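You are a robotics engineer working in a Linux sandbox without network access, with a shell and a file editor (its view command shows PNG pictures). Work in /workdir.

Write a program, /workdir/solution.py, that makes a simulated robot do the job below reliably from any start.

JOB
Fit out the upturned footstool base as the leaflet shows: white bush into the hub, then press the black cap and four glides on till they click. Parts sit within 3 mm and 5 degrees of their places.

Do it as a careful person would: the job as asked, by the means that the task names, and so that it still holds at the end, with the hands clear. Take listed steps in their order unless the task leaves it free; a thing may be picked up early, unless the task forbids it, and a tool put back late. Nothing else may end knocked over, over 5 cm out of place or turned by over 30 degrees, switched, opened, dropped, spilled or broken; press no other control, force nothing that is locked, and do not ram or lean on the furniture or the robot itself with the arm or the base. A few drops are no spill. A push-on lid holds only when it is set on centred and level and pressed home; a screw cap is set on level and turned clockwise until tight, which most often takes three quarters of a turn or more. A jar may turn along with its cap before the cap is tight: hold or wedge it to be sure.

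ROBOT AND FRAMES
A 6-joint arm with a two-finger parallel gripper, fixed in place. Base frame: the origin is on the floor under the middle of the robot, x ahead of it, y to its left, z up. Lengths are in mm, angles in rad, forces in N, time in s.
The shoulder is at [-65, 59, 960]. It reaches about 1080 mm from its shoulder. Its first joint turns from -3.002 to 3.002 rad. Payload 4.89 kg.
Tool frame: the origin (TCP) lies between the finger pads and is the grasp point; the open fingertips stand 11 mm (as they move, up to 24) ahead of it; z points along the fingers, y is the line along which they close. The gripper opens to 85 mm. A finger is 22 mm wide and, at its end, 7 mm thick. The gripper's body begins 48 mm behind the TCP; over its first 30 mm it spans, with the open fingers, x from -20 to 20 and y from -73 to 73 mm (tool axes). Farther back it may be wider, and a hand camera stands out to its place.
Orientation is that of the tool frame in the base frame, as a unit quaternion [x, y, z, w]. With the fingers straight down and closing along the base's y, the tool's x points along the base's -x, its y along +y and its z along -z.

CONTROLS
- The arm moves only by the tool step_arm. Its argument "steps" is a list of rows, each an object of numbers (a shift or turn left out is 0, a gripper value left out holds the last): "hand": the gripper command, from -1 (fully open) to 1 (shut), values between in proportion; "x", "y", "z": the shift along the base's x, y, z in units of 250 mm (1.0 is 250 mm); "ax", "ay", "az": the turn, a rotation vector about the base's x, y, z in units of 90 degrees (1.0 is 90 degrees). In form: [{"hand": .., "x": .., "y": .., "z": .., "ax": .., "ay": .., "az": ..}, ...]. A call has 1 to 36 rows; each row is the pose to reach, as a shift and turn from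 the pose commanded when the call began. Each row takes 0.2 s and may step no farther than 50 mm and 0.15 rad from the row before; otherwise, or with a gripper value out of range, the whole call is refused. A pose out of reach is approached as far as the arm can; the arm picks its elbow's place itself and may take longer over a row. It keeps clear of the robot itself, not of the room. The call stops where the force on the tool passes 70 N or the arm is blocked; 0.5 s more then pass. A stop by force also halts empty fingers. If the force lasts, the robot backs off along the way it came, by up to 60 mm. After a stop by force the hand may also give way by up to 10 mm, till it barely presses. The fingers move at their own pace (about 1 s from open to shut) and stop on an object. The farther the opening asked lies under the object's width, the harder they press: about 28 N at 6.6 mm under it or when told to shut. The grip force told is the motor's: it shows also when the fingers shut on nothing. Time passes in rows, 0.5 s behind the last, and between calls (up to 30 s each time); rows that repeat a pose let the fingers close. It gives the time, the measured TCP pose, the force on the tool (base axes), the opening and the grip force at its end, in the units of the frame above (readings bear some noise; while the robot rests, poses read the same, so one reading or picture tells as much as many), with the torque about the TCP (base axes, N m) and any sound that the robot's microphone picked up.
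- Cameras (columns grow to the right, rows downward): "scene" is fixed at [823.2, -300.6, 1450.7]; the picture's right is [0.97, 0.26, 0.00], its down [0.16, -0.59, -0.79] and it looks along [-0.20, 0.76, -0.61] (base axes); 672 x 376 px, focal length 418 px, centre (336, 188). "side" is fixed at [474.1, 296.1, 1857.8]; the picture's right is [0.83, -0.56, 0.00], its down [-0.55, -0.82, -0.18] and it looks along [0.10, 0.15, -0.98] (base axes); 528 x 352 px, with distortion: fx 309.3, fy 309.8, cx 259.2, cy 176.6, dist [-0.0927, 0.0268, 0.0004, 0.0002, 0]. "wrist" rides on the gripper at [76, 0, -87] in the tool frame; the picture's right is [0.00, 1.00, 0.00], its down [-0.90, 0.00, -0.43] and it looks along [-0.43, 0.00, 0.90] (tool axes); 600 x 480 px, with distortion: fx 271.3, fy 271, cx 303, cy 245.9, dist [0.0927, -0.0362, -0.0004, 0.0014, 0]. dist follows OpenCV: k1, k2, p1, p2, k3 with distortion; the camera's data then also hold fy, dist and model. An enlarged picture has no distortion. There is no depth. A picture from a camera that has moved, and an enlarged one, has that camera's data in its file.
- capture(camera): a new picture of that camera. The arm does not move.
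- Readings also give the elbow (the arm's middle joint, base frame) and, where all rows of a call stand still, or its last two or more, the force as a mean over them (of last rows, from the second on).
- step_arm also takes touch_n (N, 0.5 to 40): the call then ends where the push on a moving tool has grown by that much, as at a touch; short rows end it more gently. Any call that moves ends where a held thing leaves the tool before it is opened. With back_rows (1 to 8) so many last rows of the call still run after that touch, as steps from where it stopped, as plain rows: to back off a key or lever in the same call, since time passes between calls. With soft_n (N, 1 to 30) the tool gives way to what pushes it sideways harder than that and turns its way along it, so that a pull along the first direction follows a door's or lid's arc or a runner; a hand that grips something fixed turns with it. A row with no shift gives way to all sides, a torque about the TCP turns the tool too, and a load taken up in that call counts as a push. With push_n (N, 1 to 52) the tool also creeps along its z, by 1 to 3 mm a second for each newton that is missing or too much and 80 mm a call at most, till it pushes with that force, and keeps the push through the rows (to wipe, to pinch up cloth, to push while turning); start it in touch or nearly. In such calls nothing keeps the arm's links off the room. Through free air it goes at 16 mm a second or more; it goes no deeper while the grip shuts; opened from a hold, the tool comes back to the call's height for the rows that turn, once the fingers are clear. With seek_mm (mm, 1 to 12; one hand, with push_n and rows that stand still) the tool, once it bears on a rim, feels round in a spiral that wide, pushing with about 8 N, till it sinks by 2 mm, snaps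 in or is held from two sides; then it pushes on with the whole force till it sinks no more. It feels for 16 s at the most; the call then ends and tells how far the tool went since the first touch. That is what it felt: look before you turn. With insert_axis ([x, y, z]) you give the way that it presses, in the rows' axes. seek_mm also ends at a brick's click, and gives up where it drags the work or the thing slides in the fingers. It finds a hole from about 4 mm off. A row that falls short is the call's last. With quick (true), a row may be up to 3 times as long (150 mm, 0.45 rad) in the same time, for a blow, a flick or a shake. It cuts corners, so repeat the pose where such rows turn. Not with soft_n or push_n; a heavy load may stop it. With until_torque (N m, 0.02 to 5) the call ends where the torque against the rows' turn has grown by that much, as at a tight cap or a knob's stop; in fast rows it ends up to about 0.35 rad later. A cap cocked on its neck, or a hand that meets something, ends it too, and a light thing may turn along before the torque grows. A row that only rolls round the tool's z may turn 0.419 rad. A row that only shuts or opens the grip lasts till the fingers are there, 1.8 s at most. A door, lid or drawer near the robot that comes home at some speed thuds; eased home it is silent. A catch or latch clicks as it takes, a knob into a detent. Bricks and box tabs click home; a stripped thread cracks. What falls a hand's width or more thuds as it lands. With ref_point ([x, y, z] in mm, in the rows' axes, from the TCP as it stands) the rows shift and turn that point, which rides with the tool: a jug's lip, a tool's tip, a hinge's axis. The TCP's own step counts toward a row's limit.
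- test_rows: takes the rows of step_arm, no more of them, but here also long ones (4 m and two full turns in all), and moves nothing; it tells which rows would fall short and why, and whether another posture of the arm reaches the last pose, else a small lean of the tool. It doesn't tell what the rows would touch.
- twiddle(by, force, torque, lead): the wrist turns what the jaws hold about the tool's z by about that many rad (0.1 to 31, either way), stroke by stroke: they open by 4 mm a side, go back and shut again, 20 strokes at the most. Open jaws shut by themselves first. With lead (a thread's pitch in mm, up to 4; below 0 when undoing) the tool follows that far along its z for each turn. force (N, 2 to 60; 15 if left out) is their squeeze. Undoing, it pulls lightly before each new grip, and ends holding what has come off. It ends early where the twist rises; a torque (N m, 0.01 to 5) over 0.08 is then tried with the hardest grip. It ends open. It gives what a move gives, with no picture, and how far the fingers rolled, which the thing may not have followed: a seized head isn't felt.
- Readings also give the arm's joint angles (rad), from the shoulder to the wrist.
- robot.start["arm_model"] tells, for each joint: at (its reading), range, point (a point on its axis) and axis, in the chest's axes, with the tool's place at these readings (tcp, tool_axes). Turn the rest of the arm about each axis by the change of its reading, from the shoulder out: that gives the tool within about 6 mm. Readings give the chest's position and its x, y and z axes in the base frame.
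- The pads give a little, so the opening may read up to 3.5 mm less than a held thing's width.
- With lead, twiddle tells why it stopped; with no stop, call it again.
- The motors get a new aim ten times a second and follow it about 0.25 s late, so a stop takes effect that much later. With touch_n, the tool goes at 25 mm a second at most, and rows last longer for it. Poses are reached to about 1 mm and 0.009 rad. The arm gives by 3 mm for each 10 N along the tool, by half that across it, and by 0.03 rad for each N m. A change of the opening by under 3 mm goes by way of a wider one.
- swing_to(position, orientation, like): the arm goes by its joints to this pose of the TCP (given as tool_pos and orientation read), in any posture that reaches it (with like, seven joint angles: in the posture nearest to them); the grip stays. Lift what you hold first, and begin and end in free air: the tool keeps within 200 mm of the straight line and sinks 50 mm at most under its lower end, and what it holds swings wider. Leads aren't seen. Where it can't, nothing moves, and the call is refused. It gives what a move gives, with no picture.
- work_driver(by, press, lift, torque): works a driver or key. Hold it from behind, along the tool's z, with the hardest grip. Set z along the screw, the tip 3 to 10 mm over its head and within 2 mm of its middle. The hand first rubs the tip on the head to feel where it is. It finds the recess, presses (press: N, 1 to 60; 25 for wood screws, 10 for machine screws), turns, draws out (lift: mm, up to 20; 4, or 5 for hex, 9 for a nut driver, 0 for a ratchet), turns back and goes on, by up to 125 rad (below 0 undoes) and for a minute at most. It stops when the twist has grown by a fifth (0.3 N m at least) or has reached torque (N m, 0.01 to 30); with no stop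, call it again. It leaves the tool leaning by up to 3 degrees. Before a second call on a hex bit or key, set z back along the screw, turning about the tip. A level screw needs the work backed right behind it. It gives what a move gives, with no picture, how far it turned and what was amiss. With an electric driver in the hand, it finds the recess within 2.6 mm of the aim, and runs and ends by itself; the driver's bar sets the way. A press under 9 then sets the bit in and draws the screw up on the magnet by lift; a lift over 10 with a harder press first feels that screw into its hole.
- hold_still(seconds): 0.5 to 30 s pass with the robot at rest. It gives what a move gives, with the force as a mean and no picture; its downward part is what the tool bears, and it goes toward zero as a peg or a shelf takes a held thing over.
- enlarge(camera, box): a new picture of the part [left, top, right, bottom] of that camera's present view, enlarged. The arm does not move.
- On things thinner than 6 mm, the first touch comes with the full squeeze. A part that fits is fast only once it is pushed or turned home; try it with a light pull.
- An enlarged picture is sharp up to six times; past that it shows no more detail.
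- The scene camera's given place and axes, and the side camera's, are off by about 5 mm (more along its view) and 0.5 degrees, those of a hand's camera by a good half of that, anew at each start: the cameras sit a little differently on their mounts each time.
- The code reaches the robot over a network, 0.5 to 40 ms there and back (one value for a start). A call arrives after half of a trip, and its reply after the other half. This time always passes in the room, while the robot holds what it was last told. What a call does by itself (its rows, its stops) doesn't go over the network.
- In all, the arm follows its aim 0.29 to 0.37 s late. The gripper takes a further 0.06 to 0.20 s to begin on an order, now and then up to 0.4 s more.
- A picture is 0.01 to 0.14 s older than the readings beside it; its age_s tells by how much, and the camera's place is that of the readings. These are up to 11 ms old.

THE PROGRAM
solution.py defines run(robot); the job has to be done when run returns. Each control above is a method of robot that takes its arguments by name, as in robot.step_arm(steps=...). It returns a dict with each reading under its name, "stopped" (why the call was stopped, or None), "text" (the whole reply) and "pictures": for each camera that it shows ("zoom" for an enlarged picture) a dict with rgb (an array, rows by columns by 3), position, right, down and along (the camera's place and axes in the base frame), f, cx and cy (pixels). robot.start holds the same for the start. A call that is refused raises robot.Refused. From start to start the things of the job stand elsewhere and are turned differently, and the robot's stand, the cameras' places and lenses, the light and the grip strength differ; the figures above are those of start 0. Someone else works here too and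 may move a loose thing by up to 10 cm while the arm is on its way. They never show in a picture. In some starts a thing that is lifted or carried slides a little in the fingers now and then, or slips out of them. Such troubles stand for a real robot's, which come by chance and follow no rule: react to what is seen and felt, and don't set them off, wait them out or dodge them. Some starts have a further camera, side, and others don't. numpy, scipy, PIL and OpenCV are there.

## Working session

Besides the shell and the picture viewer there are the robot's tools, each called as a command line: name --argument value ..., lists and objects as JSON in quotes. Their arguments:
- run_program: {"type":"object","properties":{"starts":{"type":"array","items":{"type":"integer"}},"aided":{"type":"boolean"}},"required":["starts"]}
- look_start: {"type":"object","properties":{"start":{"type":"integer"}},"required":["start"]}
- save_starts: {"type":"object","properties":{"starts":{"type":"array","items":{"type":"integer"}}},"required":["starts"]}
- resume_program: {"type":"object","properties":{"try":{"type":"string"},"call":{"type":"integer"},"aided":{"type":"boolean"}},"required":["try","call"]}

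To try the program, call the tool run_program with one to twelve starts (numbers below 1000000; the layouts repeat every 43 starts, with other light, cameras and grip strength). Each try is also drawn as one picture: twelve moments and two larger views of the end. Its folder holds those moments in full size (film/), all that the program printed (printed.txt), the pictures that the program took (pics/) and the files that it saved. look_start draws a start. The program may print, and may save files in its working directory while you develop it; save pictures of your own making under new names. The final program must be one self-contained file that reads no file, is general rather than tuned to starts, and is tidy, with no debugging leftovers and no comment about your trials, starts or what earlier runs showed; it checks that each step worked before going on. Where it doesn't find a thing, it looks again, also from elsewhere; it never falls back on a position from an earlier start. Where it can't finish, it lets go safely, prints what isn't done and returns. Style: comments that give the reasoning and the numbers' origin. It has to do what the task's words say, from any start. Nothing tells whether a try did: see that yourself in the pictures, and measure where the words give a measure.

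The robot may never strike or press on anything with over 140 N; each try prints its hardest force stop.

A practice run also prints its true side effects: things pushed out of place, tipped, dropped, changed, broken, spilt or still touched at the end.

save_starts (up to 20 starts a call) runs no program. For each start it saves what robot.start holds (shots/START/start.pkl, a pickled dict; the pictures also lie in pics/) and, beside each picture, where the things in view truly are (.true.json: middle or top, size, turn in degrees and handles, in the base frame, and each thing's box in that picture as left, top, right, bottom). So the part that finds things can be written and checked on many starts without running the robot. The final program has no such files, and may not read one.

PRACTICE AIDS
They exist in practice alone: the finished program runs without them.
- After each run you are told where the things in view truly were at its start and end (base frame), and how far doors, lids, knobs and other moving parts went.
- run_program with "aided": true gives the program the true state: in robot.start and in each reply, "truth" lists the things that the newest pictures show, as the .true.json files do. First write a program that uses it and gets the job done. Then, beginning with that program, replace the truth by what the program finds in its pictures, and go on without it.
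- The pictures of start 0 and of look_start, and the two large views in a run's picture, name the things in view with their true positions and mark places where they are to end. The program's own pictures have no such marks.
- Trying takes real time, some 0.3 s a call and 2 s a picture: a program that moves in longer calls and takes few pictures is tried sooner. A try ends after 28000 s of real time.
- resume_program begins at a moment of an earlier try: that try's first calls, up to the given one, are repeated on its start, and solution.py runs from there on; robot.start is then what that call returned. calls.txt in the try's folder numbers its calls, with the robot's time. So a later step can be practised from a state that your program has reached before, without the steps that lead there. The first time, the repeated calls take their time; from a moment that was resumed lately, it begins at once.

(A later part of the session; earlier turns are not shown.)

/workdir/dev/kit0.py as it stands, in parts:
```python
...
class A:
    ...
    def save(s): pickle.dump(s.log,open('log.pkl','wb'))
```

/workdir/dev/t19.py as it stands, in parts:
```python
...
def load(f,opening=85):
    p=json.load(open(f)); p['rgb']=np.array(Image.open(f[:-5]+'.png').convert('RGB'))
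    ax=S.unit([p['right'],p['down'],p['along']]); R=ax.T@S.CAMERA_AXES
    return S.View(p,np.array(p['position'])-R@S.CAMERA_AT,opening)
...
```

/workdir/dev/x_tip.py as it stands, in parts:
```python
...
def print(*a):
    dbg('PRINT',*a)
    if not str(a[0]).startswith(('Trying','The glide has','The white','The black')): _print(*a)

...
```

run_program --starts '[83,84,85,86,87,88,89,90,91,92,93,116]'

```text
start 83: the program ran to its end; ended at 421 s after 339 calls; force stops 0; side effects: none; picture: runs/037_start83/film.png
truly, at the start (base frame, mm): white hub bush middle [504.0, 588.0, 763.0], turned -108.0 degrees; black post cap middle [806.0, 195.0, 758.0], turned 116.0 degrees; grey foot glide middle [548.0, 688.0, 762.0], turned 86.0 degrees; grey foot glide middle [361.0, 593.0, 762.0], turned 106.0 degrees; grey foot glide middle [861.0, 382.0, 762.0], turned -170.0 degrees; grey foot glide middle [801.0, 364.0, 762.0], turned -123.0 degrees; footstool base middle [629.0, 445.0, 799.0], turned -45.0 degrees; footstool job board middle [629.0, 445.0, 753.0], turned -45.0 degrees
truly, at the end (base frame, mm): white hub bush middle [630.0, 446.0, 822.0], turned -122.0 degrees; black post cap middle [629.0, 446.0, 841.0], turned 141.0 degrees; grey foot glide middle [629.0, 583.0, 847.0], turned 66.0 degrees; grey foot glide middle [492.0, 445.0, 847.0], turned 91.0 degrees; grey foot glide middle [766.0, 446.0, 847.0], turned -171.0 degrees; grey foot glide middle [630.0, 309.0, 847.0], turned 98.0 degrees; footstool base middle [629.0, 446.0, 799.0], turned -45.0 degrees; footstool job board middle [629.0, 445.0, 753.0], turned -45.0 degrees
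Trying again: the arm was stopped on its way (stopped in row 2: the held thing left the tool; the commanded pose is now the measured one)
The glide has left the fingers.
The bush, the cap and the four glides are fitted.

start 84: the program ran to its end; ended at 445 s after 347 calls; force stops 0; side effects: none; picture: runs/037_start84/film.png
truly, at the start (base frame, mm): white hub bush middle [646.0, 553.0, 763.0], turned -57.0 degrees; black post cap middle [940.0, 255.0, 758.0], turned 41.0 degrees; grey foot glide middle [445.0, 412.0, 762.0], turned 101.0 degrees; grey foot glide middle [518.0, 551.0, 762.0], turned -126.0 degrees; grey foot glide middle [925.0, 124.0, 762.0], turned -28.0 degrees; grey foot glide middle [1002.0, 155.0, 751.0], turned -24.0 degrees; footstool base middle [700.0, 304.0, 799.0], turned -45.0 degrees
truly, at the end (base frame, mm): white hub bush middle [700.0, 304.0, 822.0], turned -75.0 degrees; black post cap middle [700.0, 304.0, 841.0], turned 31.0 degrees; grey foot glide middle [563.0, 304.0, 847.0], turned 84.0 degrees; grey foot glide middle [700.0, 441.0, 847.0], turned -138.0 degrees; grey foot glide middle [837.0, 304.0, 847.0], turned -18.0 degrees; grey foot glide middle [700.0, 167.0, 847.0], turned -22.0 degrees; footstool base middle [700.0, 304.0, 799.0], turned -45.0 degrees; footstool job board middle [700.0, 304.0, 753.0], turned -45.0 degrees
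Trying again: the black cap is not where it was
Trying again: the black cap is not where it was
The bush, the cap and the four glides are fitted.

start 85: the program ran to its end; ended at 468 s after 337 calls; force stops 0; side effects: none; picture: runs/037_start85/film.png
truly, at the start (base frame, mm): white hub bush middle [670.0, 439.0, 763.0], turned -121.0 degrees; black post cap middle [554.0, -101.0, 753.0], turned -102.0 degrees; grey foot glide middle [491.0, 554.0, 752.0], turned 10.0 degrees; grey foot glide middle [548.0, 522.0, 762.0], turned -11.0 degrees; grey foot glide middle [662.0, 38.0, 762.0], turned 11.0 degrees; grey foot glide middle [411.0, -19.0, 762.0], turned -86.0 degrees; footstool base middle [560.0, 220.0, 799.0], turned -90.0 degrees; footstool job board middle [560.0, 220.0, 753.0], turned -90.0 degrees; footstool leaflet middle [855.0, 256.0, 873.0], turned -88.0 degrees
truly, at the end (base frame, mm): white hub bush middle [560.0, 221.0, 822.0], turned -135.0 degrees; black post cap middle [560.0, 220.0, 841.0], turned -56.0 degrees; grey foot glide middle [657.0, 317.0, 847.0], turned -59.0 degrees; grey foot glide middle [463.0, 317.0, 847.0], turned -23.0 degrees; grey foot glide middle [657.0, 123.0, 847.0], turned 27.0 degrees; grey foot glide middle [463.0, 123.0, 847.0], turned -55.0 degrees; footstool base middle [560.0, 220.0, 799.0], turned -90.0 degrees; footstool leaflet middle [855.0, 256.0, 873.0], turned -88.0 degrees; footstool job board middle [560.0, 220.0, 753.0], turned -90.0 degrees
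The bush, the cap and the four glides are fitted.

start 86: the program ran to its end; ended at 388 s after 311 calls; force stops 0; side effects: none; picture: runs/037_start86/film.png
truly, at the start (base frame, mm): white hub bush middle [398.0, 572.0, 763.0], turned -116.0 degrees; black post cap middle [752.0, 147.0, 758.0], turned -68.0 degrees; grey foot glide middle [471.0, 670.0, 751.0], turned 3.0 degrees; grey foot glide middle [573.0, 689.0, 762.0], turned -68.0 degrees; grey foot glide middle [725.0, 188.0, 762.0], turned 122.0 degrees; grey foot glide middle [683.0, 141.0, 751.0], turned -3.0 degrees; footstool base middle [665.0, 410.0, 799.0], turned -45.0 degrees; footstool job board middle [665.0, 410.0, 753.0], turned -45.0 degrees
truly, at the end (base frame, mm): white hub bush middle [665.0, 411.0, 822.0], turned -145.0 degrees; black post cap middle [665.0, 410.0, 841.0], turned -53.0 degrees; grey foot glide middle [528.0, 410.0, 847.0], turned -13.0 degrees; grey foot glide middle [665.0, 547.0, 847.0], turned -82.0 degrees; grey foot glide middle [665.0, 273.0, 847.0], turned 136.0 degrees; grey foot glide middle [802.0, 410.0, 847.0], turned 12.0 degrees; footstool base middle [665.0, 410.0, 799.0], turned -45.0 degrees; footstool job board middle [665.0, 410.0, 753.0], turned -45.0 degrees
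The bush, the cap and the four glides are fitted.

start 87: the program ran to its end; ended at 464 s after 339 calls; force stops 0; side effects: none; picture: runs/037_start87/film.png
truly, at the start (base frame, mm): white hub bush middle [494.0, 811.0, 763.0], turned 137.0 degrees; black post cap middle [786.0, 271.0, 758.0], turned 20.0 degrees; grey foot glide middle [375.0, 645.0, 763.0], turned 45.0 degrees; grey foot glide middle [409.0, 718.0, 762.0], turned 78.0 degrees; grey foot glide middle [852.0, 282.0, 751.0], turned -90.0 degrees; grey foot glide middle [873.0, 453.0, 762.0], turned -5.0 degrees; footstool base middle [629.0, 516.0, 799.0], turned -45.0 degrees
truly, at the end (base frame, mm): white hub bush middle [630.0, 516.0, 822.0], turned 119.0 degrees; black post cap middle [629.0, 516.0, 841.0], turned 42.0 degrees; grey foot glide middle [492.0, 516.0, 847.0], turned 81.0 degrees; grey foot glide middle [630.0, 653.0, 847.0], turned 58.0 degrees; grey foot glide middle [629.0, 379.0, 847.0], turned -75.0 degrees; grey foot glide middle [766.0, 516.0, 847.0], turned 3.0 degrees; footstool base middle [629.0, 516.0, 799.0], turned -45.0 degrees; footstool job board middle [629.0, 516.0, 753.0], turned -45.0 degrees; footstool leaflet middle [910.0, 691.0, 873.0], turned -38.0 degrees
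The bush, the cap and the four glides are fitted.

start 88: the program ran to its end; ended at 453 s after 342 calls; force stops 0; side effects: none; picture: runs/037_start88/film.png
truly, at the start (base frame, mm): white hub bush middle [470.0, 494.0, 763.0], turned 13.0 degrees; black post cap middle [974.0, 301.0, 758.0], turned -86.0 degrees; grey foot glide middle [453.0, 648.0, 751.0], turned -169.0 degrees; grey foot glide middle [622.0, 657.0, 762.0], turned -41.0 degrees; grey foot glide middle [853.0, 295.0, 762.0], turned -99.0 degrees; grey foot glide middle [898.0, 365.0, 762.0], turned -22.0 degrees; footstool base middle [665.0, 410.0, 799.0], turned -45.0 degrees; footstool job board middle [665.0, 410.0, 753.0], turned -45.0 degrees
truly, at the end (base frame, mm): white hub bush middle [665.0, 410.0, 822.0], turned 1.0 degrees; black post cap middle [665.0, 410.0, 842.0], turned -74.0 degrees; grey foot glide middle [528.0, 410.0, 847.0], turned -176.0 degrees; grey foot glide middle [665.0, 547.0, 847.0], turned -54.0 degrees; grey foot glide middle [802.0, 410.0, 847.0], turned -83.0 degrees; grey foot glide middle [665.0, 273.0, 847.0], turned -29.0 degrees; footstool base middle [665.0, 410.0, 799.0], turned -45.0 degrees; footstool job board middle [665.0, 410.0, 753.0], turned -45.0 degrees
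Trying again: the black cap was not gripped
The bush, the cap and the four glides are fitted.

start 89: the program ran to its end; ended at 471 s after 355 calls; force stops 0; side effects: none; picture: runs/037_start89/film.png
truly, at the start (base frame, mm): white hub bush middle [328.0, 400.0, 763.0], turned -69.0 degrees; black post cap middle [835.0, 121.0, 758.0], turned -13.0 degrees; grey foot glide middle [433.0, 492.0, 762.0], turned 119.0 degrees; grey foot glide middle [573.0, 554.0, 762.0], turned 122.0 degrees; grey foot glide middle [716.0, 108.0, 762.0], turned -66.0 degrees; grey foot glide middle [753.0, 12.0, 762.0], turned 120.0 degrees; footstool base middle [629.0, 304.0, 799.0], turned -45.0 degrees; footstool job board middle [629.0, 304.0, 753.0], turned -45.0 degrees
truly, at the end (base frame, mm): white hub bush middle [630.0, 304.0, 822.0], turned -97.0 degrees; black post cap middle [629.0, 304.0, 841.0], turned 3.0 degrees; grey foot glide middle [629.0, 167.0, 847.0], turned 90.0 degrees; grey foot glide middle [629.0, 441.0, 847.0], turned 106.0 degrees; grey foot glide middle [492.0, 304.0, 847.0], turned 30.0 degrees; grey foot glide middle [766.0, 304.0, 847.0], turned 149.0 degrees; footstool base middle [629.0, 304.0, 799.0], turned -45.0 degrees; footstool job board middle [629.0, 304.0, 753.0], turned -45.0 degrees; footstool leaflet middle [855.0, 534.0, 873.0], turned -42.0 degrees
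Trying again: the glide is not where it was
The bush, the cap and the four glides are fitted.

start 90: the program ran to its end; ended at 408 s after 325 calls; force stops 0; side effects: none; picture: runs/037_start90/film.png
truly, at the start (base frame, mm): white hub bush middle [553.0, 529.0, 763.0], turned -178.0 degrees; black post cap middle [882.0, 162.0, 758.0], turned 30.0 degrees; grey foot glide middle [486.0, 474.0, 762.0], turned 16.0 degrees; grey foot glide middle [356.0, 462.0, 762.0], turned 134.0 degrees; grey foot glide middle [802.0, 112.0, 762.0], turned 69.0 degrees; grey foot glide middle [791.0, 170.0, 762.0], turned 180.0 degrees; footstool base middle [629.0, 304.0, 799.0], turned -45.0 degrees; footstool job board middle [629.0, 304.0, 753.0], turned -45.0 degrees
truly, at the end (base frame, mm): white hub bush middle [629.0, 304.0, 822.0], turned 171.0 degrees; black post cap middle [629.0, 304.0, 841.0], turned 42.0 degrees; grey foot glide middle [629.0, 441.0, 847.0], turned 0.0 degrees; grey foot glide middle [492.0, 304.0, 847.0], turned 102.0 degrees; grey foot glide middle [629.0, 167.0, 847.0], turned 72.0 degrees; grey foot glide middle [766.0, 304.0, 847.0], turned -171.0 degrees; footstool base middle [629.0, 304.0, 799.0], turned -45.0 degrees; footstool job board middle [629.0, 304.0, 753.0], turned -45.0 degrees
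Trying again: the white bush is not where it was
The bush, the cap and the four glides are fitted.

start 91: the program ran to its end; ended at 484 s after 366 calls; force stops 0; side effects: none; picture: runs/037_start91/film.png
truly, at the start (base frame, mm): white hub bush middle [488.0, 648.0, 763.0], turned 95.0 degrees; black post cap middle [822.0, 323.0, 758.0], turned -10.0 degrees; grey foot glide middle [392.0, 682.0, 762.0], turned 18.0 degrees; grey foot glide middle [454.0, 716.0, 762.0], turned -31.0 degrees; grey foot glide middle [703.0, 310.0, 762.0], turned 144.0 degrees; grey foot glide middle [723.0, 174.0, 762.0], turned -58.0 degrees
truly, at the end (base frame, mm): white hub bush middle [559.0, 446.0, 822.0], turned 79.0 degrees; black post cap middle [559.0, 446.0, 842.0], turned 5.0 degrees; grey foot glide middle [559.0, 583.0, 847.0], turned -22.0 degrees; grey foot glide middle [422.0, 446.0, 847.0], turned -45.0 degrees; grey foot glide middle [696.0, 446.0, 847.0], turned 161.0 degrees; grey foot glide middle [559.0, 309.0, 847.0], turned -44.0 degrees; footstool base middle [559.0, 446.0, 799.0], turned -45.0 degrees; footstool job board middle [559.0, 445.0, 753.0], turned -45.0 degrees; footstool leaflet middle [751.0, 678.0, 873.0], turned -47.0 degrees
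Trying again: the glide was not gripped
The bush, the cap and the four glides are fitted.

start 92: the program ran to its end; ended at 692 s after 489 calls; force stops 0; side effects: none; picture: runs/037_start92/film.png
truly, at the start (base frame, mm): white hub bush middle [578.0, 745.0, 763.0], turned 89.0 degrees; black post cap middle [915.0, 460.0, 758.0], turned 128.0 degrees; grey foot glide middle [352.0, 595.0, 762.0], turned 47.0 degrees; grey foot glide middle [518.0, 790.0, 750.0], turned 42.0 degrees; grey foot glide middle [727.0, 199.0, 762.0], turned -112.0 degrees; grey foot glide middle [829.0, 278.0, 762.0], turned -121.0 degrees
truly, at the end (base frame, mm): white hub bush middle [665.0, 481.0, 822.0], turned 75.0 degrees; black post cap middle [665.0, 481.0, 841.0], turned 43.0 degrees; grey foot glide middle [528.0, 481.0, 847.0], turned 31.0 degrees; grey foot glide middle [665.0, 618.0, 847.0], turned 45.0 degrees; grey foot glide middle [802.0, 481.0, 847.0], turned -101.0 degrees; grey foot glide middle [665.0, 344.0, 847.0], turned -105.0 degrees; footstool base middle [665.0, 481.0, 799.0], turned -45.0 degrees; footstool job board middle [665.0, 481.0, 753.0], turned -45.0 degrees
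Trying again: the arm was stopped on its way (stopped in row 1: the held thing left the tool; the commanded pose is now the measured one)
The black cap has left the fingers.
Trying again: the arm was stopped on its way (stopped in row 3: the held thing left the tool; the commanded pose is now the measured one)
The black cap has left the fingers.
The bush, the cap and the four glides are fitted.

start 93: the program ran to its end; ended at 434 s after 332 calls; force stops 0; side effects: none; picture: runs/037_start93/film.png
truly, at the start (base frame, mm): white hub bush middle [564.0, 559.0, 763.0], turned 161.0 degrees; black post cap middle [891.0, 291.0, 758.0], turned -35.0 degrees; grey foot glide middle [480.0, 433.0, 762.0], turned 139.0 degrees; grey foot glide middle [518.0, 619.0, 762.0], turned -176.0 degrees; grey foot glide middle [739.0, 117.0, 762.0], turned -169.0 degrees; grey foot glide middle [956.0, 283.0, 762.0], turned 140.0 degrees
truly, at the end (base frame, mm): white hub bush middle [700.0, 375.0, 822.0], turned 145.0 degrees; black post cap middle [700.0, 375.0, 841.0], turned -27.0 degrees; grey foot glide middle [700.0, 512.0, 847.0], turned 131.0 degrees; grey foot glide middle [563.0, 375.0, 847.0], turned 170.0 degrees; grey foot glide middle [700.0, 238.0, 847.0], turned -155.0 degrees; grey foot glide middle [837.0, 375.0, 847.0], turned 124.0 degrees; footstool base middle [700.0, 375.0, 799.0], turned -45.0 degrees; footstool leaflet middle [934.0, 579.0, 873.0], turned -42.0 degrees; footstool job board middle [700.0, 375.0, 753.0], turned -45.0 degrees
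Trying again: the glide does not sit squarely in the fingers
Trying again: the glide does not sit squarely in the fingers
The bush, the cap and the four glides are fitted.

start 116: the program ran to its end; ended at 3358 s after 2011 calls; force stops 0; side effects: none; picture: runs/037_start116/film.png
truly, at the start (base frame, mm): white hub bush middle [496.0, 740.0, 763.0], turned 23.0 degrees; black post cap middle [698.0, 182.0, 758.0], turned 163.0 degrees; grey foot glide middle [372.0, 663.0, 762.0], turned -80.0 degrees; grey foot glide middle [308.0, 614.0, 762.0], turned -74.0 degrees; grey foot glide middle [819.0, 308.0, 762.0], turned -113.0 degrees; grey foot glide middle [729.0, 357.0, 762.0], turned -143.0 degrees; footstool base middle [559.0, 445.0, 799.0], turned -45.0 degrees; footstool job board middle [559.0, 445.0, 753.0], turned -45.0 degrees
truly, at the end (base frame, mm): white hub bush middle [559.0, 445.0, 822.0], turned 6.0 degrees; black post cap middle [558.0, 446.0, 842.0], turned -166.0 degrees; grey foot glide middle [559.0, 582.0, 847.0], turned -95.0 degrees; grey foot glide middle [422.0, 446.0, 847.0], turned -90.0 degrees; grey foot glide middle [696.0, 445.0, 847.0], turned -98.0 degrees; grey foot glide middle [1240.0, 582.0, 752.0], turned 0.0 degrees; footstool base middle [559.0, 445.0, 799.0], turned -45.0 degrees; footstool job board middle [559.0, 445.0, 753.0], turned -45.0 degrees
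Trying again: the glide was not gripped
Stopped: a glide was not found. Not fitted: glide.
```

View /workdir/runs/037_start116/film.png

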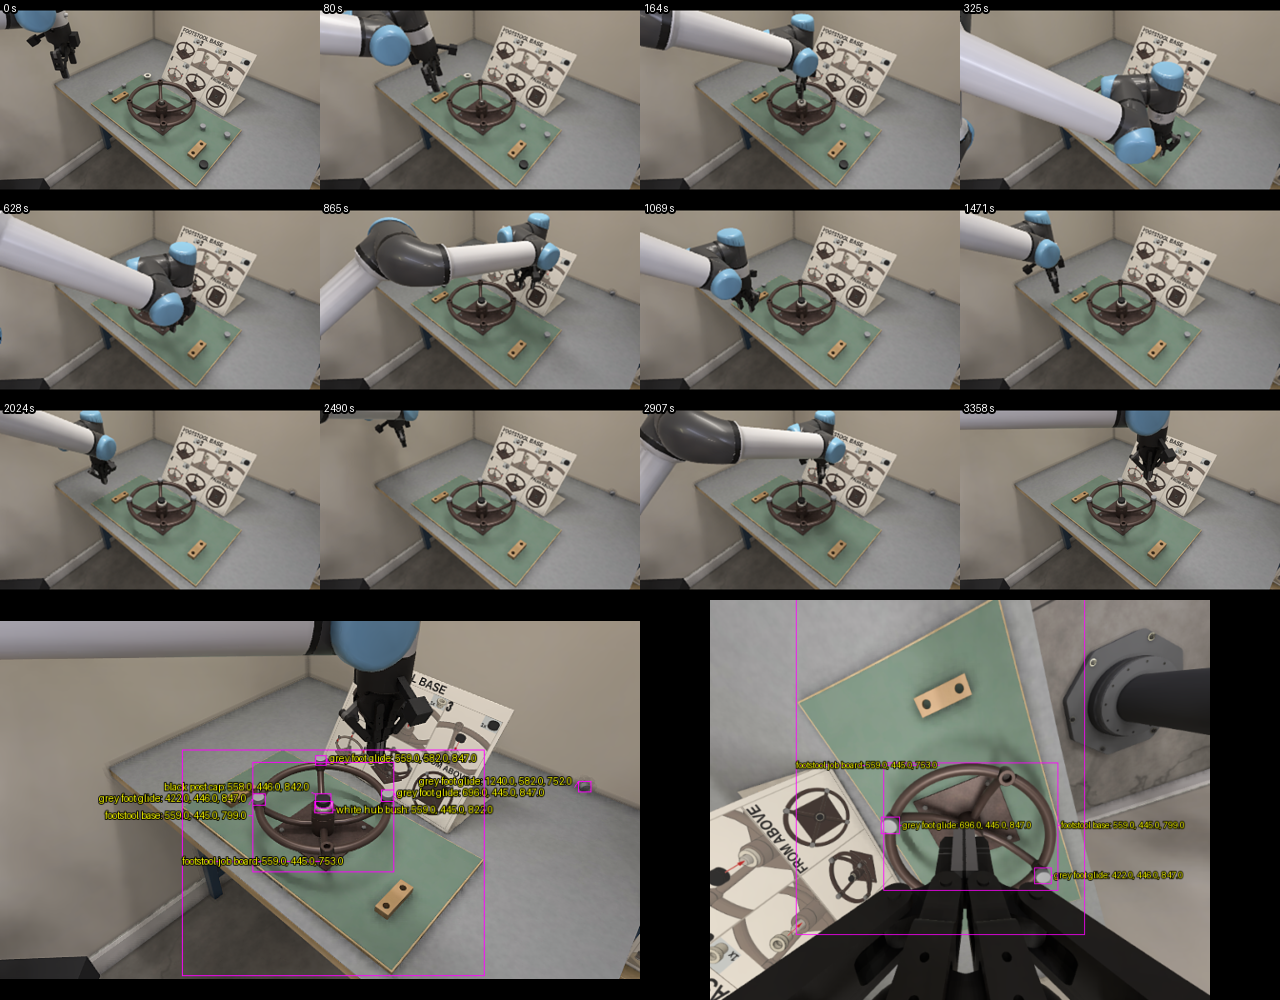

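```bash
cd /workdir; awk '{printf "%s:%s:%s ", $1,$2,substr($4,1,4)}' runs/037_start116/calls.txt | fold -w 4000 | sed -n 1,2p | cut -c1-7000; ls runs/037_start116/pics | wc -l
```

```text
1:1.3:step 2:3.8:step 3:4.8:hold 4:4.8:capt 5:6.6:step 6:7.6:hold 7:7.6:capt 8:7.6:enla 9:7.6:enla 10:7.7:enla 11:7.7:enla 12:7.7:enla 13:11.4:step 14:12.4:hold 15:12.4:capt 16:12.4:enla 17:12.4:enla 18:12.4:enla 19:17.1:step 20:19.8:step 21:20.8:hold 22:20.8:capt 23:20.8:enla 24:20.8:enla 25:20.9:enla 26:24.8:step 27:25.8:hold 28:25.8:capt 29:25.8:enla 30:25.8:enla 31:25.8:enla 32:25.8:enla 33:25.9:enla 34:29.7:step 35:30.7:hold 36:30.7:capt 37:34.1:step 38:35.1:hold 39:35.1:enla 40:37.0:step 41:38.0:hold 42:38.0:enla 43:42.1:step 44:43.1:hold 45:43.1:enla 46:47.5:step 47:48.5:hold 48:48.5:enla 49:50.7:step 50:51.7:hold 51:51.7:enla 52:54.1:step 53:55.1:hold 54:55.1:enla 55:58.9:step 56:59.9:hold 57:59.9:enla 58:64.2:step 59:65.2:hold 60:65.2:enla 61:67.0:step 62:68.0:hold 63:68.0:enla 64:72.6:step 65:73.6:hold 66:73.6:enla 67:80.0:step 68:81.0:hold 69:81.0:enla 70:83.1:step 71:84.2:hold 72:84.2:enla 73:86.4:step 74:87.4:hold 75:87.4:enla 76:91.0:step 77:92.0:hold 78:92.0:enla 79:97.8:step 80:98.8:hold 81:98.8:enla 82:103.1:step 83:104.1:hold 84:104.1:enla 85:107.7:step 86:108.7:hold 87:108.7:enla 88:113.7:step 89:114.7:hold 90:114.7:enla 91:116.5:step 92:117.5:hold 93:117.5:enla 94:122.5:step 95:123.5:hold 96:123.5:enla 97:127.7:step 98:128.7:step 99:132.5:step 100:133.6:step 101:134.6:hold 102:134.6:enla 103:137.1:step 104:137.9:step 105:138.8:step 106:139.6:step 107:140.5:step 108:141.9:step 109:144.0:step 110:146.3:step 111:147.3:hold 112:147.3:enla 113:148.9:step 114:150.1:step 115:152.0:step 116:153.0:hold 117:153.0:enla 118:153.1:enla 119:154.2:step 120:155.1:step 121:155.9:step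 122:156.9:hold 123:156.9:enla 124:161.3:step 125:162.6:step 126:164.0:step 127:165.6:step 128:166.4:step 129:167.3:step 130:168.1:step 131:169.0:step 132:173.3:step 133:174.9:step 134:176.5:step 135:178.7:step 136:179.6:step 137:181.9:step 138:182.9:step 139:183.9:hold 140:183.9:enla 141:186.4:step 142:187.3:step 143:188.1:step 144:189.0:step 145:189.8:step 146:191.3:step 147:192.7:step 148:195.0:step 149:196.0:hold 150:196.0:enla 151:197.3:step 152:198.6:step 153:201.3:step 154:202.3:hold 155:202.3:enla 156:202.4:enla 157:204.2:step 158:205.1:step 159:205.9:step 160:206.8:step 161:207.7:step 162:208.7:hold 163:208.7:enla 164:209.6:step 165:210.4:step 166:211.4:hold 167:211.4:enla 168:213.8:step 169:215.0:step 170:216.5:step 171:218.2:step 172:219.1:step 173:220.0:step 174:220.8:step 175:223.4:step 176:225.1:step 177:226.3:step 178:228.6:step 179:229.5:step 180:231.2:step 181:232.2:step 182:233.2:hold 183:233.2:enla 184:235.8:step 185:236.6:step 186:237.4:step 187:238.9:step 188:240.8:step 189:243.3:step 190:245.2:step 191:246.2:step 192:247.4:step 193:248.4:hold 194:248.4:enla 195:251.2:step 196:252.2:hold 197:252.2:enla 198:254.2:step 199:255.2:hold 200:255.2:enla 201:258.3:step 202:259.3:hold 203:259.3:enla 204:262.1:step 205:263.1:hold 206:263.1:enla 207:266.3:step 208:267.3:hold 209:267.3:enla 210:270.3:step 211:271.3:hold 212:271.3:enla 213:273.7:step 214:274.7:hold 215:274.7:enla 216:276.7:step 217:277.7:hold 218:277.7:enla 219:280.1:step 220:281.1:hold 221:281.1:enla 222:283.1:step 223:284.1:hold 224:284.1:enla 225:286.7:step 226:287.7:hold 227:287.7:enla 228:291.4:step 229:292.4:hold 230:292.4:enla 231:295.0:step 232:297.6:step 233:298.5:step 234:299.5:hold 235:299.5:enla 236:304.7:step 237:305.7:hold 238:305.7:enla 239:311.4:step 240:312.4:hold 241:312.4:enla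 242:317.4:step 243:318.4:hold 244:318.4:enla 245:324.7:step 246:325.7:hold 247:325.7:enla 248:328.5:step 249:329.5:hold 250:329.5:enla 251:333.0:step 252:334.0:hold 253:334.0:enla 254:337.2:step 255:338.2:hold 256:338.2:enla 257:340.6:step 258:344.1:step 259:345.9:step 260:346.9:hold 261:346.9:enla 262:350.0:step 263:351.0:hold 264:351.0:enla 265:355.8:step 266:356.8:hold 267:356.8:enla 268:360.0:step 269:361.0:hold 270:361.0:enla 271:364.1:step 272:365.1:hold 273:365.1:enla 274:371.3:step 275:374.1:step 276:375.1:hold 277:375.1:enla 278:377.9:step 279:380.4:step 280:381.2:step 2
81:382.2:hold 282:382.2:enla 283:384.5:step 284:388.4:step 285:389.2:step 286:390.2:hold 287:390.2:enla 288:392.7:step 289:395.4:step 290:396.2:step 291:397.2:hold 292:397.2:enla 293:402.6:step 294:403.6:hold 295:403.6:enla 296:407.4:step 297:408.4:hold 298:408.4:enla 299:413.1:step 300:414.1:hold 301:414.1:enla 302:418.3:step 303:419.3:hold 304:419.3:enla 305:421.3:step 306:422.3:hold 307:422.3:enla 308:425.2:step 309:426.2:hold 310:426.2:enla 311:430.2:step 312:431.2:hold 313:431.2:enla 314:433.7:step 315:434.7:hold 316:434.7:enla 317:439.0:step 318:440.0:hold 319:440.0:enla 320:444.6:step 321:445.6:hold 322:445.6:enla 323:447.9:step 324:448.9:hold 325:448.9:enla 326:454.3:step 327:455.3:hold 328:455.3:enla 329:457.7:step 330:458.7:hold 331:458.7:enla 332:462.0:step 333:463.0:hold 334:463.0:enla 335:467.0:step 336:468.0:hold 337:468.0:enla 338:474.8:step 339:475.8:hold 340:475.8:enla 341:481.3:step 342:482.3:hold 343:482.3:enla 344:486.4:step 345:487.4:hold 346:487.4:enla 347:494.1:step 348:495.1:hold 349:495.1:enla 350:498.4:step 351:499.4:hold 352:499.4:enla 353:503.3:step 354:504.3:hold 355:504.3:enla 356:507.0:step 357:508.5:step 358:509.6:step 359:510.6:hold 360:510.6:enla 361:514.1:step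 362:515.1:hold 363:515.1:enla 364:518.4:step 365:519.4:hold 366:519.4:enla 367:526.8:step 368:527.8:hold 369:527.8:enla 370:533.3:step 371:534.3:hold 372:534.3:enla 373:538.9:step 374:539.9:hold 375:539.9:enla 376:543.6:step 377:544.6:hold 378:544.6:enla 379:551.0:step 380:552.0:step 381:553.0:hold 382:553.0:enla 383:557.0:step 384:558.0:hold 385:558.0:enla 386:561.1:step 387:562.1:hold 388:562.1:enla 389:565.3:step 390:569.2:step 391:570.0:step 392:571.0:hold 393:571.0:enla 394:575.1:step 395:576.1:hold 396:576.1:enla 397:580.8:step 398:581.8:hold 399:581.8:enla 400:585.2:step 401:586.2:hold 402:586.2:enla 403:592.9:step 404:594.7:step 405:595.7:hold 406:595.7:enla 407:599.5:step 408:600.5:hold 409:600.5:enla 410:607.1:step 411:610.8:step 412:611.8:hold 413:611.8:enla 414:616.2:step 415:617.2:hold 416:617.2:enla 417:619.2:step 418:620.2:hold 419:620.2:enla 420:621.8:step 421:622.8:hold 422:622.8:enla 423:627.7:step 424:628.7:hold 425:628.7:enla 426:631.5:step 427:632.5:hold 428:632.5:enla 429:636.5:step 430:637.5:hold 431:637.5:enla 432:640.7:step 433:641.7:hold 434:641.7:enla 435:645.8:step 436:646.8:hold 437:646.8:enla 438:650.6:step 439:651.6:hold 440:651.6:enla 441:653.3:step 442:654.3:hold 443:654.3:enla 444:659.1:step 445:660.1:hold 446:660.1:enla 447:663.1:step 448:664.1:hold 449:664.1:enla 450:667.0:step 451:668.0:hold 452:668.0:enla 453:669.6:step 454:670.6:hold 455:670.6:enla 456:675.0:step 457:676.0:hold 458:676.0:enla 459:679.0:step 460:680.0:hold 461:680.0:enla 462:683.5:step 463:684.5:hold 464:684.5:enla 465:689.0:step 466:690.0:hold 467:690.0:enla 468:692.0:step 469:693.0:hold 470:693.0:enla 471:697.8:step 472:698.8:hold 473:698.8:enla 474:703.2:step 475:704.2:hold 476:704.2:enla 477:709.3:step 478:710.3:hold 479:710.3:enla 480:716.7:step 481:718.4:step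 482:719.4:hold 483:719.4:enla 484:721.7:step 485:722.7:hold 486:722.7:enla 487:727.5:step 488:728.5:hold 489:728.5:enla 490:732.0:step 491:733.0:hold 492:733.0:enla 493:736.7:step 494:737.7:hold 495:737.7:enla 496:743.0:step 497:744.0:hold 498:744.0:enla 499:747.3:step 500:748.3:hold 501:748.3:enla 502:750.6:step 503:751.6:hold 504:751.6:enla 505:755.6:step 506:756.6:hold 507:756.6:enla 508:763.2:step 509:764.9:step 510:765.9:hold 511:765.9:enla 512:771.0:step 513:772.0:hold 514:772.0:enla 515:774.4:step 516:775.4:hold 517:775.4:enla 518:778.1:step 519:779.1:hold 520:779.1:enla 521:783.2:step 522:784.2:hold 523:784.2:enla 524:786.3:step 525:787.3:hold 526:787.3:enla 527:790.3:step 528:791.3:hold 529:791.3:enla 530:795.9:step 531:796.9:hold 532:796.9:enla 533:798.9:step 534:799.9:hold 535:799.9:enla 536:803.6:step 537:804.6:hold 538:804.6:enla 539:806.6:step 540:807.6:hold 541:807.6:enla 542:811.5:step 543:812.5:hold 544:812.5:enla 545:815.7:step 546:816.7:hold 547:816.7:e
1196
```

```bash
cd /workdir; python3 - <<'E'
import glob,json,os
import numpy as np
from PIL import Image, ImageDraw
L=[l.split() for l in open('runs/037_start116/calls.txt')]
pc=[(int(l[0]),float(l[1])) for l in L if l[3] in('enlarge','capture')]
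fs=sorted([f for f in glob.glob('runs/037_start116/pics/*.png') if not os.path.basename(f).startswith('000')],key=lambda f:int(os.path.basename(f).split('_')[0]))
print(len(pc),len(fs))
sel=[(c,f) for c,f in zip(pc,fs) if 180<=c[0]<=212]
im=Image.new('RGB',(1600,640))
for i,(c,f) in enumerate(sel[:8]):
    j=json.load(open(f[:-4]+'.json')); print(c,f,j['position'],j['along'])
    p=Image.open(f).convert('RGB').resize((400,320)); ImageDraw.Draw(p).text((3,3),str(c),fill='yellow'); im.paste(p,(i%4*400,i//4*320))
im.save('/tmp/a.png')
E
```

```text
595 595
(183, 233.2) runs/037_start116/pics/213_zoom.png [655.8, 354.8, 926.4] [0.4302, 0.0023, -0.9028]
(194, 248.4) runs/037_start116/pics/225_zoom.png [665.1, 358.3, 994.1] [0.4299, 0.0031, -0.9028]
(197, 252.2) runs/037_start116/pics/228_zoom.png [723.8, 355.7, 1116.5] [0.3962, 0.1677, -0.9027]
(200, 255.2) runs/037_start116/pics/232_zoom.png [588.2, 223.9, 1116.8] [0.3975, 0.1637, -0.9029]
(203, 259.3) runs/037_start116/pics/235_zoom.png [851.2, 228.9, 1118.7] [-0.002, 0.4292, -0.9032]
(206, 263.1) runs/037_start116/pics/238_zoom.png [595.4, 486.0, 1114.1] [0.1636, 0.3981, -0.9026]
(209, 267.3) runs/037_start116/pics/241_zoom.png [719.9, 93.8, 1118.0] [0.3012, 0.3075, -0.9026]
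(212, 271.3) runs/037_start116/pics/245_zoom.png [464.2, 349.3, 1118.1] [0.1587, 0.4003, -0.9025]
```

View /tmp/a.png

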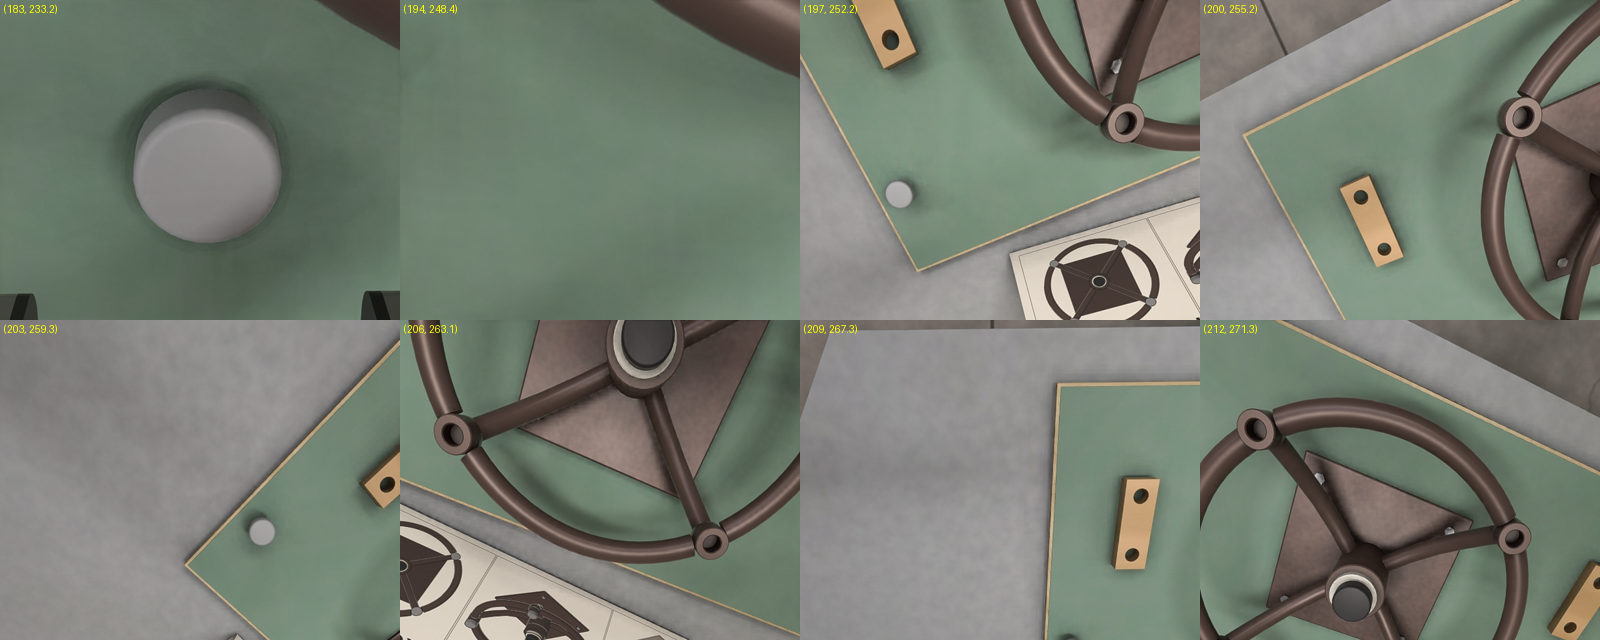

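```bash
cd /workdir; cat > solution.py <<'E'
def run(robot):
    s=robot.start
    print(s['text'][:900])
E
```

```text
(no output)
```

resume_program --try "037_start116" --call 188

```text
start 116: the program ran to its end; ended at 239 s after 0 calls; force stops 0; side effects: fs glide3 is still touched; picture: runs/038_start116/film.png
truly, at the start (base frame, mm): white hub bush middle [496.0, 740.0, 763.0], turned 23.0 degrees; black post cap middle [698.0, 182.0, 758.0], turned 163.0 degrees; grey foot glide middle [372.0, 663.0, 762.0], turned -80.0 degrees; grey foot glide middle [308.0, 614.0, 762.0], turned -74.0 degrees; grey foot glide middle [819.0, 308.0, 762.0], turned -113.0 degrees; grey foot glide middle [729.0, 357.0, 762.0], turned -143.0 degrees; footstool base middle [559.0, 445.0, 799.0], turned -45.0 degrees; footstool job board middle [559.0, 445.0, 753.0], turned -45.0 degrees
truly, at the end (base frame, mm): white hub bush middle [558.0, 445.0, 822.0], turned 6.0 degrees; black post cap middle [559.0, 445.0, 842.0], turned -166.0 degrees; grey foot glide middle [372.0, 663.0, 762.0], turned -80.0 degrees; grey foot glide middle [308.0, 614.0, 762.0], turned -74.0 degrees; grey foot glide middle [819.0, 308.0, 762.0], turned -113.0 degrees; grey foot glide middle [729.0, 355.0, 762.0], turned -143.0 degrees; footstool base middle [559.0, 445.0, 799.0], turned -45.0 degrees; footstool job board middle [559.0, 445.0, 753.0], turned -45.0 degrees; footstool leaflet middle [782.0, 654.0, 873.0], turned -50.0 degrees
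time_s: 238.7
tool_pos: [730.6, 355.1, 784.4]
orientation: [0.001, 1.0, 0.0, 0.0]
force: [0.0, -0.3, -0.2]
mean force: [0.08, -0.04, 0.12]
moment: [0.0, 0.0, 0.0]
grip_width: 24.8
grasp_force: 23.9
joint angles: [0.309, 0.848, 0.0, 1.302, 2.15, 1.571, 0.311]
elbow: [364.5, 106.5, 1240.9]
joints allow a turn about the tool's z of: [2.618, -3.316]
chest position: [-0.1, -0.1, 959.8]
chest axes: [[1.0, 0.0, 0.0], [0.0, 1.0, 0.0], [0.0, 0.0, 1.0]]
```

resume_program --try "037_start116" --call 189

```text
start 116: the program ran to its end; ended at 241 s after 0 calls; force stops 0; side effects: fs glide3 is still touched; picture: runs/039_start116/film.png
truly, at the start (base frame, mm): white hub bush middle [496.0, 740.0, 763.0], turned 23.0 degrees; black post cap middle [698.0, 182.0, 758.0], turned 163.0 degrees; grey foot glide middle [372.0, 663.0, 762.0], turned -80.0 degrees; grey foot glide middle [308.0, 614.0, 762.0], turned -74.0 degrees; grey foot glide middle [819.0, 308.0, 762.0], turned -113.0 degrees; grey foot glide middle [729.0, 357.0, 762.0], turned -143.0 degrees; footstool base middle [559.0, 445.0, 799.0], turned -45.0 degrees; footstool job board middle [559.0, 445.0, 753.0], turned -45.0 degrees
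truly, at the end (base frame, mm): white hub bush middle [558.0, 445.0, 822.0], turned 6.0 degrees; black post cap middle [559.0, 445.0, 842.0], turned -166.0 degrees; grey foot glide middle [372.0, 663.0, 762.0], turned -80.0 degrees; grey foot glide middle [308.0, 614.0, 762.0], turned -74.0 degrees; grey foot glide middle [819.0, 308.0, 762.0], turned -113.0 degrees; grey foot glide middle [729.0, 354.0, 794.0], turned -143.0 degrees; footstool base middle [559.0, 445.0, 799.0], turned -45.0 degrees; footstool job board middle [559.0, 445.0, 753.0], turned -45.0 degrees; footstool leaflet middle [782.0, 654.0, 873.0], turned -50.0 degrees
time_s: 241.0
tool_pos: [730.8, 354.0, 816.4]
orientation: [0.001, 1.0, 0.0, 0.0]
force: [0.0, -0.4, -0.3]
moment: [0.01, -0.02, 0.01]
grip_width: 24.8
grasp_force: 23.8
joint angles: [0.309, 0.806, 0.0, 1.286, 2.094, 1.571, 0.309]
elbow: [350.2, 99.5, 1254.4]
joints allow a turn about the tool's z of: [2.618, -3.316]
chest position: [-0.1, -0.1, 959.8]
chest axes: [[1.0, 0.0, 0.0], [0.0, 1.0, 0.0], [0.0, 0.0, 1.0]]
```

```bash
cd /workdir; cat > solution.py <<'E'
def run(robot):
    s=robot.start
    print(s['stopped'],s['grip_width'],s['time_s'],s['tool_pos'])
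E
```

```text
(no output)
```

resume_program --try "037_start116" --call 191

```text
start 116: the program ran to its end; ended at 243 s after 0 calls; force stops 0; side effects: none; picture: runs/040_start116/film.png
truly, at the start (base frame, mm): white hub bush middle [496.0, 740.0, 763.0], turned 23.0 degrees; black post cap middle [698.0, 182.0, 758.0], turned 163.0 degrees; grey foot glide middle [372.0, 663.0, 762.0], turned -80.0 degrees; grey foot glide middle [308.0, 614.0, 762.0], turned -74.0 degrees; grey foot glide middle [819.0, 308.0, 762.0], turned -113.0 degrees; grey foot glide middle [729.0, 357.0, 762.0], turned -143.0 degrees; footstool base middle [559.0, 445.0, 799.0], turned -45.0 degrees; footstool job board middle [559.0, 445.0, 753.0], turned -45.0 degrees
truly, at the end (base frame, mm): white hub bush middle [558.0, 445.0, 822.0], turned 6.0 degrees; black post cap middle [559.0, 445.0, 842.0], turned -166.0 degrees; grey foot glide middle [372.0, 663.0, 762.0], turned -80.0 degrees; grey foot glide middle [308.0, 614.0, 762.0], turned -74.0 degrees; grey foot glide middle [819.0, 308.0, 762.0], turned -113.0 degrees; grey foot glide middle [728.0, 389.0, 762.0], turned 148.0 degrees; footstool base middle [559.0, 445.0, 799.0], turned -45.0 degrees; footstool job board middle [559.0, 445.0, 753.0], turned -45.0 degrees; footstool leaflet middle [782.0, 654.0, 873.0], turned -50.0 degrees
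None 41.2 243.5 [730.7, 357.0, 839.4]
```

```bash
cd /workdir; for s in 88 91; do echo == $s; python3 - <<E
L=[l.split() for l in open('runs/037_start$s/calls.txt')]
t=[float(l[1]) for l in L]
out=[]
for i,l in enumerate(L):
    if i>90: out.append('%s:%s%.1f'%(l[0],l[3][0],t[i]-t[i-1]))
print(' '.join(out))
E
done; grep -l " lift " runs/*/dbg.txt | head -40; grep -h "^ lift " runs/*/dbg.txt | cut -c1-170 | head -40
```

```text
== 88
92:s3.8 93:h1.0 94:e0.0 95:s5.6 96:h1.0 97:e0.0 98:s5.3 99:s1.0 100:s3.9 101:s1.1 102:h1.0 103:e0.0 104:s2.6 105:s0.9 106:s0.8 107:s1.5 108:s1.5 109:s2.3 110:h1.0 111:e0.0 112:s1.2 113:s1.3 114:s1.9 115:h1.0 116:e0.0 117:e0.1 118:s1.0 119:s0.9 120:s0.9 121:h1.0 122:e0.0 123:s4.4 124:s1.5 125:s1.5 126:s1.6 127:s0.9 128:s0.9 129:s0.8 130:s0.9 131:s4.2 132:s1.8 133:s1.7 134:s3.6 135:s1.0 136:s3.2 137:s1.3 138:h1.1 139:e0.0 140:s2.5 141:s0.9 142:s0.9 143:s0.9 144:s0.8 145:s1.5 146:s1.9 147:s1.9 148:s1.5 149:s1.3 150:h1.1 151:e0.0 152:s5.3 153:h1.1 154:e0.0 155:s2.1 156:h1.0 157:e0.0 158:s3.5 159:h1.0 160:e0.0 161:s3.9 162:s1.3 163:s0.9 164:h1.0 165:e0.0 166:s2.6 167:s0.8 168:s0.9 169:s0.9 170:s1.5 171:s1.7 172:s2.3 173:h1.0 174:e0.0 175:s1.1 176:s1.3 177:s1.9 178:h1.0 179:e0.0 180:e0.1 181:s1.3 182:s0.9 183:s0.9 184:h1.0 185:e0.0 186:s2.1 187:s7.8 188:s1.5 189:s1.3 190:s1.8 191:s0.8 192:s0.9 193:s0.9 194:s2.7 195:s1.6 196:s1.3 197:s2.1 198:s1.0 199:s4.0 200:s1.2 201:h1.0 202:e0.0 203:s2.5 204:s0.9 205:s0.9 206:s1.5 207:s1.5 208:s2.3 209:h1.0 210:e0.0 211:s2.9 212:h1.0 213:e0.0 214:e0.1 215:s0.9 216:s1.8 217:s0.9 218:s0.9 219:s0.9 220:h1.0 221:e0.0 222:s2.3 223:s2.8 224:s1.4 225:s1.5 226:s1.8 227:s0.9 228:s0.9 229:s0.9 230:s2.9 231:s1.8 232:s1.3 233:s2.1 234:s1.0 235:s1.2 236:s1.1 237:h1.0 238:e0.1 239:s2.5 240:s0.9 241:s0.9 242:s0.8 243:s0.9 244:s1.5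 245:s1.5 246:s2.3 247:h1.0 248:e0.0 249:s1.2 250:s1.3 251:s1.9 252:h1.0 253:e0.0 254:e0.1 255:s1.0 256:s0.8 257:s0.9 258:s0.9 259:s0.9 260:h1.0 261:e0.0 262:s2.0 263:s1.5 264:s1.5 265:s1.8 266:s1.0 267:s0.9 268:s0.9 269:s0.9 270:s0.9 271:s2.8 272:s1.8 273:s1.3 274:s2.2 275:s1.0 276:s2.7 277:s1.1 278:h1.0 279:e0.0 280:s2.5 281:s0.9 282:s0.9 283:s1.5 284:s1.5 285:s2.3 286:h1.0 287:e0.0 288:s2.0 289:h1.0 290:e0.0 291:e0.1 292:s1.1 293:s0.9 294:s0.9 295:h1.0 296:e0.0 297:s2.2 298:s1.2 299:s1.5 300:s1.8 301:s0.9 302:s0.9 303:s0.9 304:s2.9 305:s1.8 306:s1.3 307:s2.2 308:s2.1 309:h1.0 310:e0.0 311:s2.5 312:s0.9 313:s0.9 314:s0.9 315:s0.9 316:s1.5 317:s1.5 318:s2.3 319:h1.0 320:e0.0 321:s2.7 322:h1.0 323:e0.0 324:e0.1 325:s1.0 326:s0.9 327:s0.9 328:s0.9 329:h1.0 330:e0.0 331:s2.2 332:s3.1 333:s1.3 334:s1.2 335:s1.9 336:s0.9 337:s0.9 338:s0.9 339:s3.0 340:s1.6 341:s1.3 342:s4.7
== 91
92:e0.0 93:s4.0 94:h1.0 95:e0.0 96:s4.9 97:h1.1 98:e0.0 99:s1.8 100:h1.0 101:e0.1 102:s5.6 103:h1.0 104:e0.0 105:s4.6 106:s1.0 107:s4.3 108:s2.0 109:h1.0 110:e0.0 111:s2.6 112:s0.8 113:s1.5 114:s2.3 115:s2.3 116:h1.0 117:e0.0 118:s1.3 119:s1.2 120:s1.9 121:h1.0 122:e0.0 123:e0.1 124:s1.0 125:s0.8 126:s0.9 127:h1.0 128:e0.1 129:s4.3 130:s1.3 131:s1.5 132:s1.7 133:s0.9 134:s0.9 135:s0.8 136:s4.3 137:s1.6 138:s1.7 139:s2.5 140:s1.0 141:s2.3 142:s1.1 143:h1.0 144:e0.0 145:s2.5 146:s0.9 147:s1.4 148:s1.5 149:s2.3 150:h1.0 151:e0.0 152:s1.5 153:s1.2 154:s1.7 155:h1.0 156:e0.0 157:e0.1 158:s1.0 159:s0.8 160:s0.9 161:h1.0 162:e0.0 163:s2.2 164:s1.2 165:s1.3 166:s1.7 167:s0.9 168:s0.9 169:s2.6 170:s1.7 171:s1.2 172:s2.6 173:s1.0 174:s3.3 175:s1.0 176:h1.1 177:e0.0 178:s2.5 179:s0.8 180:s1.5 181:s1.7 182:s2.2 183:h1.1 184:e0.0 185:s1.7 186:s1.5 187:h1.0 188:e0.0 189:e0.1 190:s0.9 191:s0.9 192:s0.8 193:s0.9 194:s0.9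 195:h1.0 196:e0.0 197:s0.9 198:s0.9 199:s0.9 200:s0.8 201:h1.0 202:e0.1 203:s2.1 204:s1.5 205:s1.2 206:s1.8 207:s0.9 208:s0.8 209:s3.0 210:s1.7 211:s1.3 212:s2.1 213:s4.1 214:h1.0 215:e0.0 216:s2.6 217:s0.8 218:s0.9 219:s0.9 220:s0.8 221:s1.5 222:s1.4 223:s2.3 224:h1.0 225:e0.0 226:s2.3 227:h1.0 228:e0.1 229:e0.0 230:s1.2 231:s0.8 232:s0.9 233:s0.9 234:s0.8 235:h1.0 236:e0.1 237:s2.1 238:s1.4 239:s1.3 240:s1.8 241:s0.8 242:s0.9 243:s0.9 244:s0.8 245:s2.9 246:s1.7 247:s1.3 248:s2.1 249:s0.9 250:s2.9 251:s1.1 252:h1.0 253:e0.0 254:s2.5 255:s0.9 256:s1.5 257:s1.6 258:s1.7 259:s1.5 260:s1.5 261:h1.0 262:e0.0 263:s2.9 264:h1.0 265:e0.0 266:s1.9 267:h1.0 268:e0.0 269:s4.0 270:h1.0 271:e0.0 272:s5.5 273:s2.1 274:h1.0 275:e0.1 276:s2.5 277:s0.8 278:s1.5 279:s1.5 280:s2.2 281:h1.0 282:e0.1 283:s4.2 284:s2.4 285:s1.5 286:s1.5 287:s1.7 288:h1.0 289:e0.0 290:s3.3 291:h1.0 292:e0.0 293:s3.7 294:h1.0 295:e0.0 296:s5.9 297:s2.5 298:h1.0 299:e0.1 300:s2.5 301:s0.8 302:s0.9 303:s0.9 304:s0.8 305:s1.5 306:s1.7 307:s2.2 308:h1.1 309:e0.0 310:s1.7 311:s1.2 312:s2.7 313:h1.0 314:e0.0 315:e0.1 316:s0.9 317:s0.9 318:s0.8 319:h1.1 320:e0.0 321:s2.0 322:s2.8 323:s1.4 324:s1.5 325:s1.8 326:s1.4 327:s0.9 328:s0.9 329:s2.9 330:s1.4 331:s1.5 332:s2.1 333:s1.7 334:h1.0 335:e0.0 336:s2.5 337:s0.9 338:s1.4 339:s1.5 340:s2.3 341:h1.0 342:e0.0 343:s1.6 344:s1.3 345:s1.8 346:h1.0 347:e0.0 348:e0.1 349:s1.2 350:s0.8 351:s0.9 352:s0.9 353:s0.8 354:h1.0 355:e0.1 356:s2.2 357:s1.2 358:s1.3 359:s1.8 360:s0.9 361:s0.8 362:s0.9 363:s2.9 364:s1.5 365:s1.3 366:s4.7
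runs/024_start19/dbg.txt
 lift [-5.6, 2.66, 21.1] 7.9 [-1.7, 0.3, 5.9] stopped in row 7: the held thing left the tool; the commande
```

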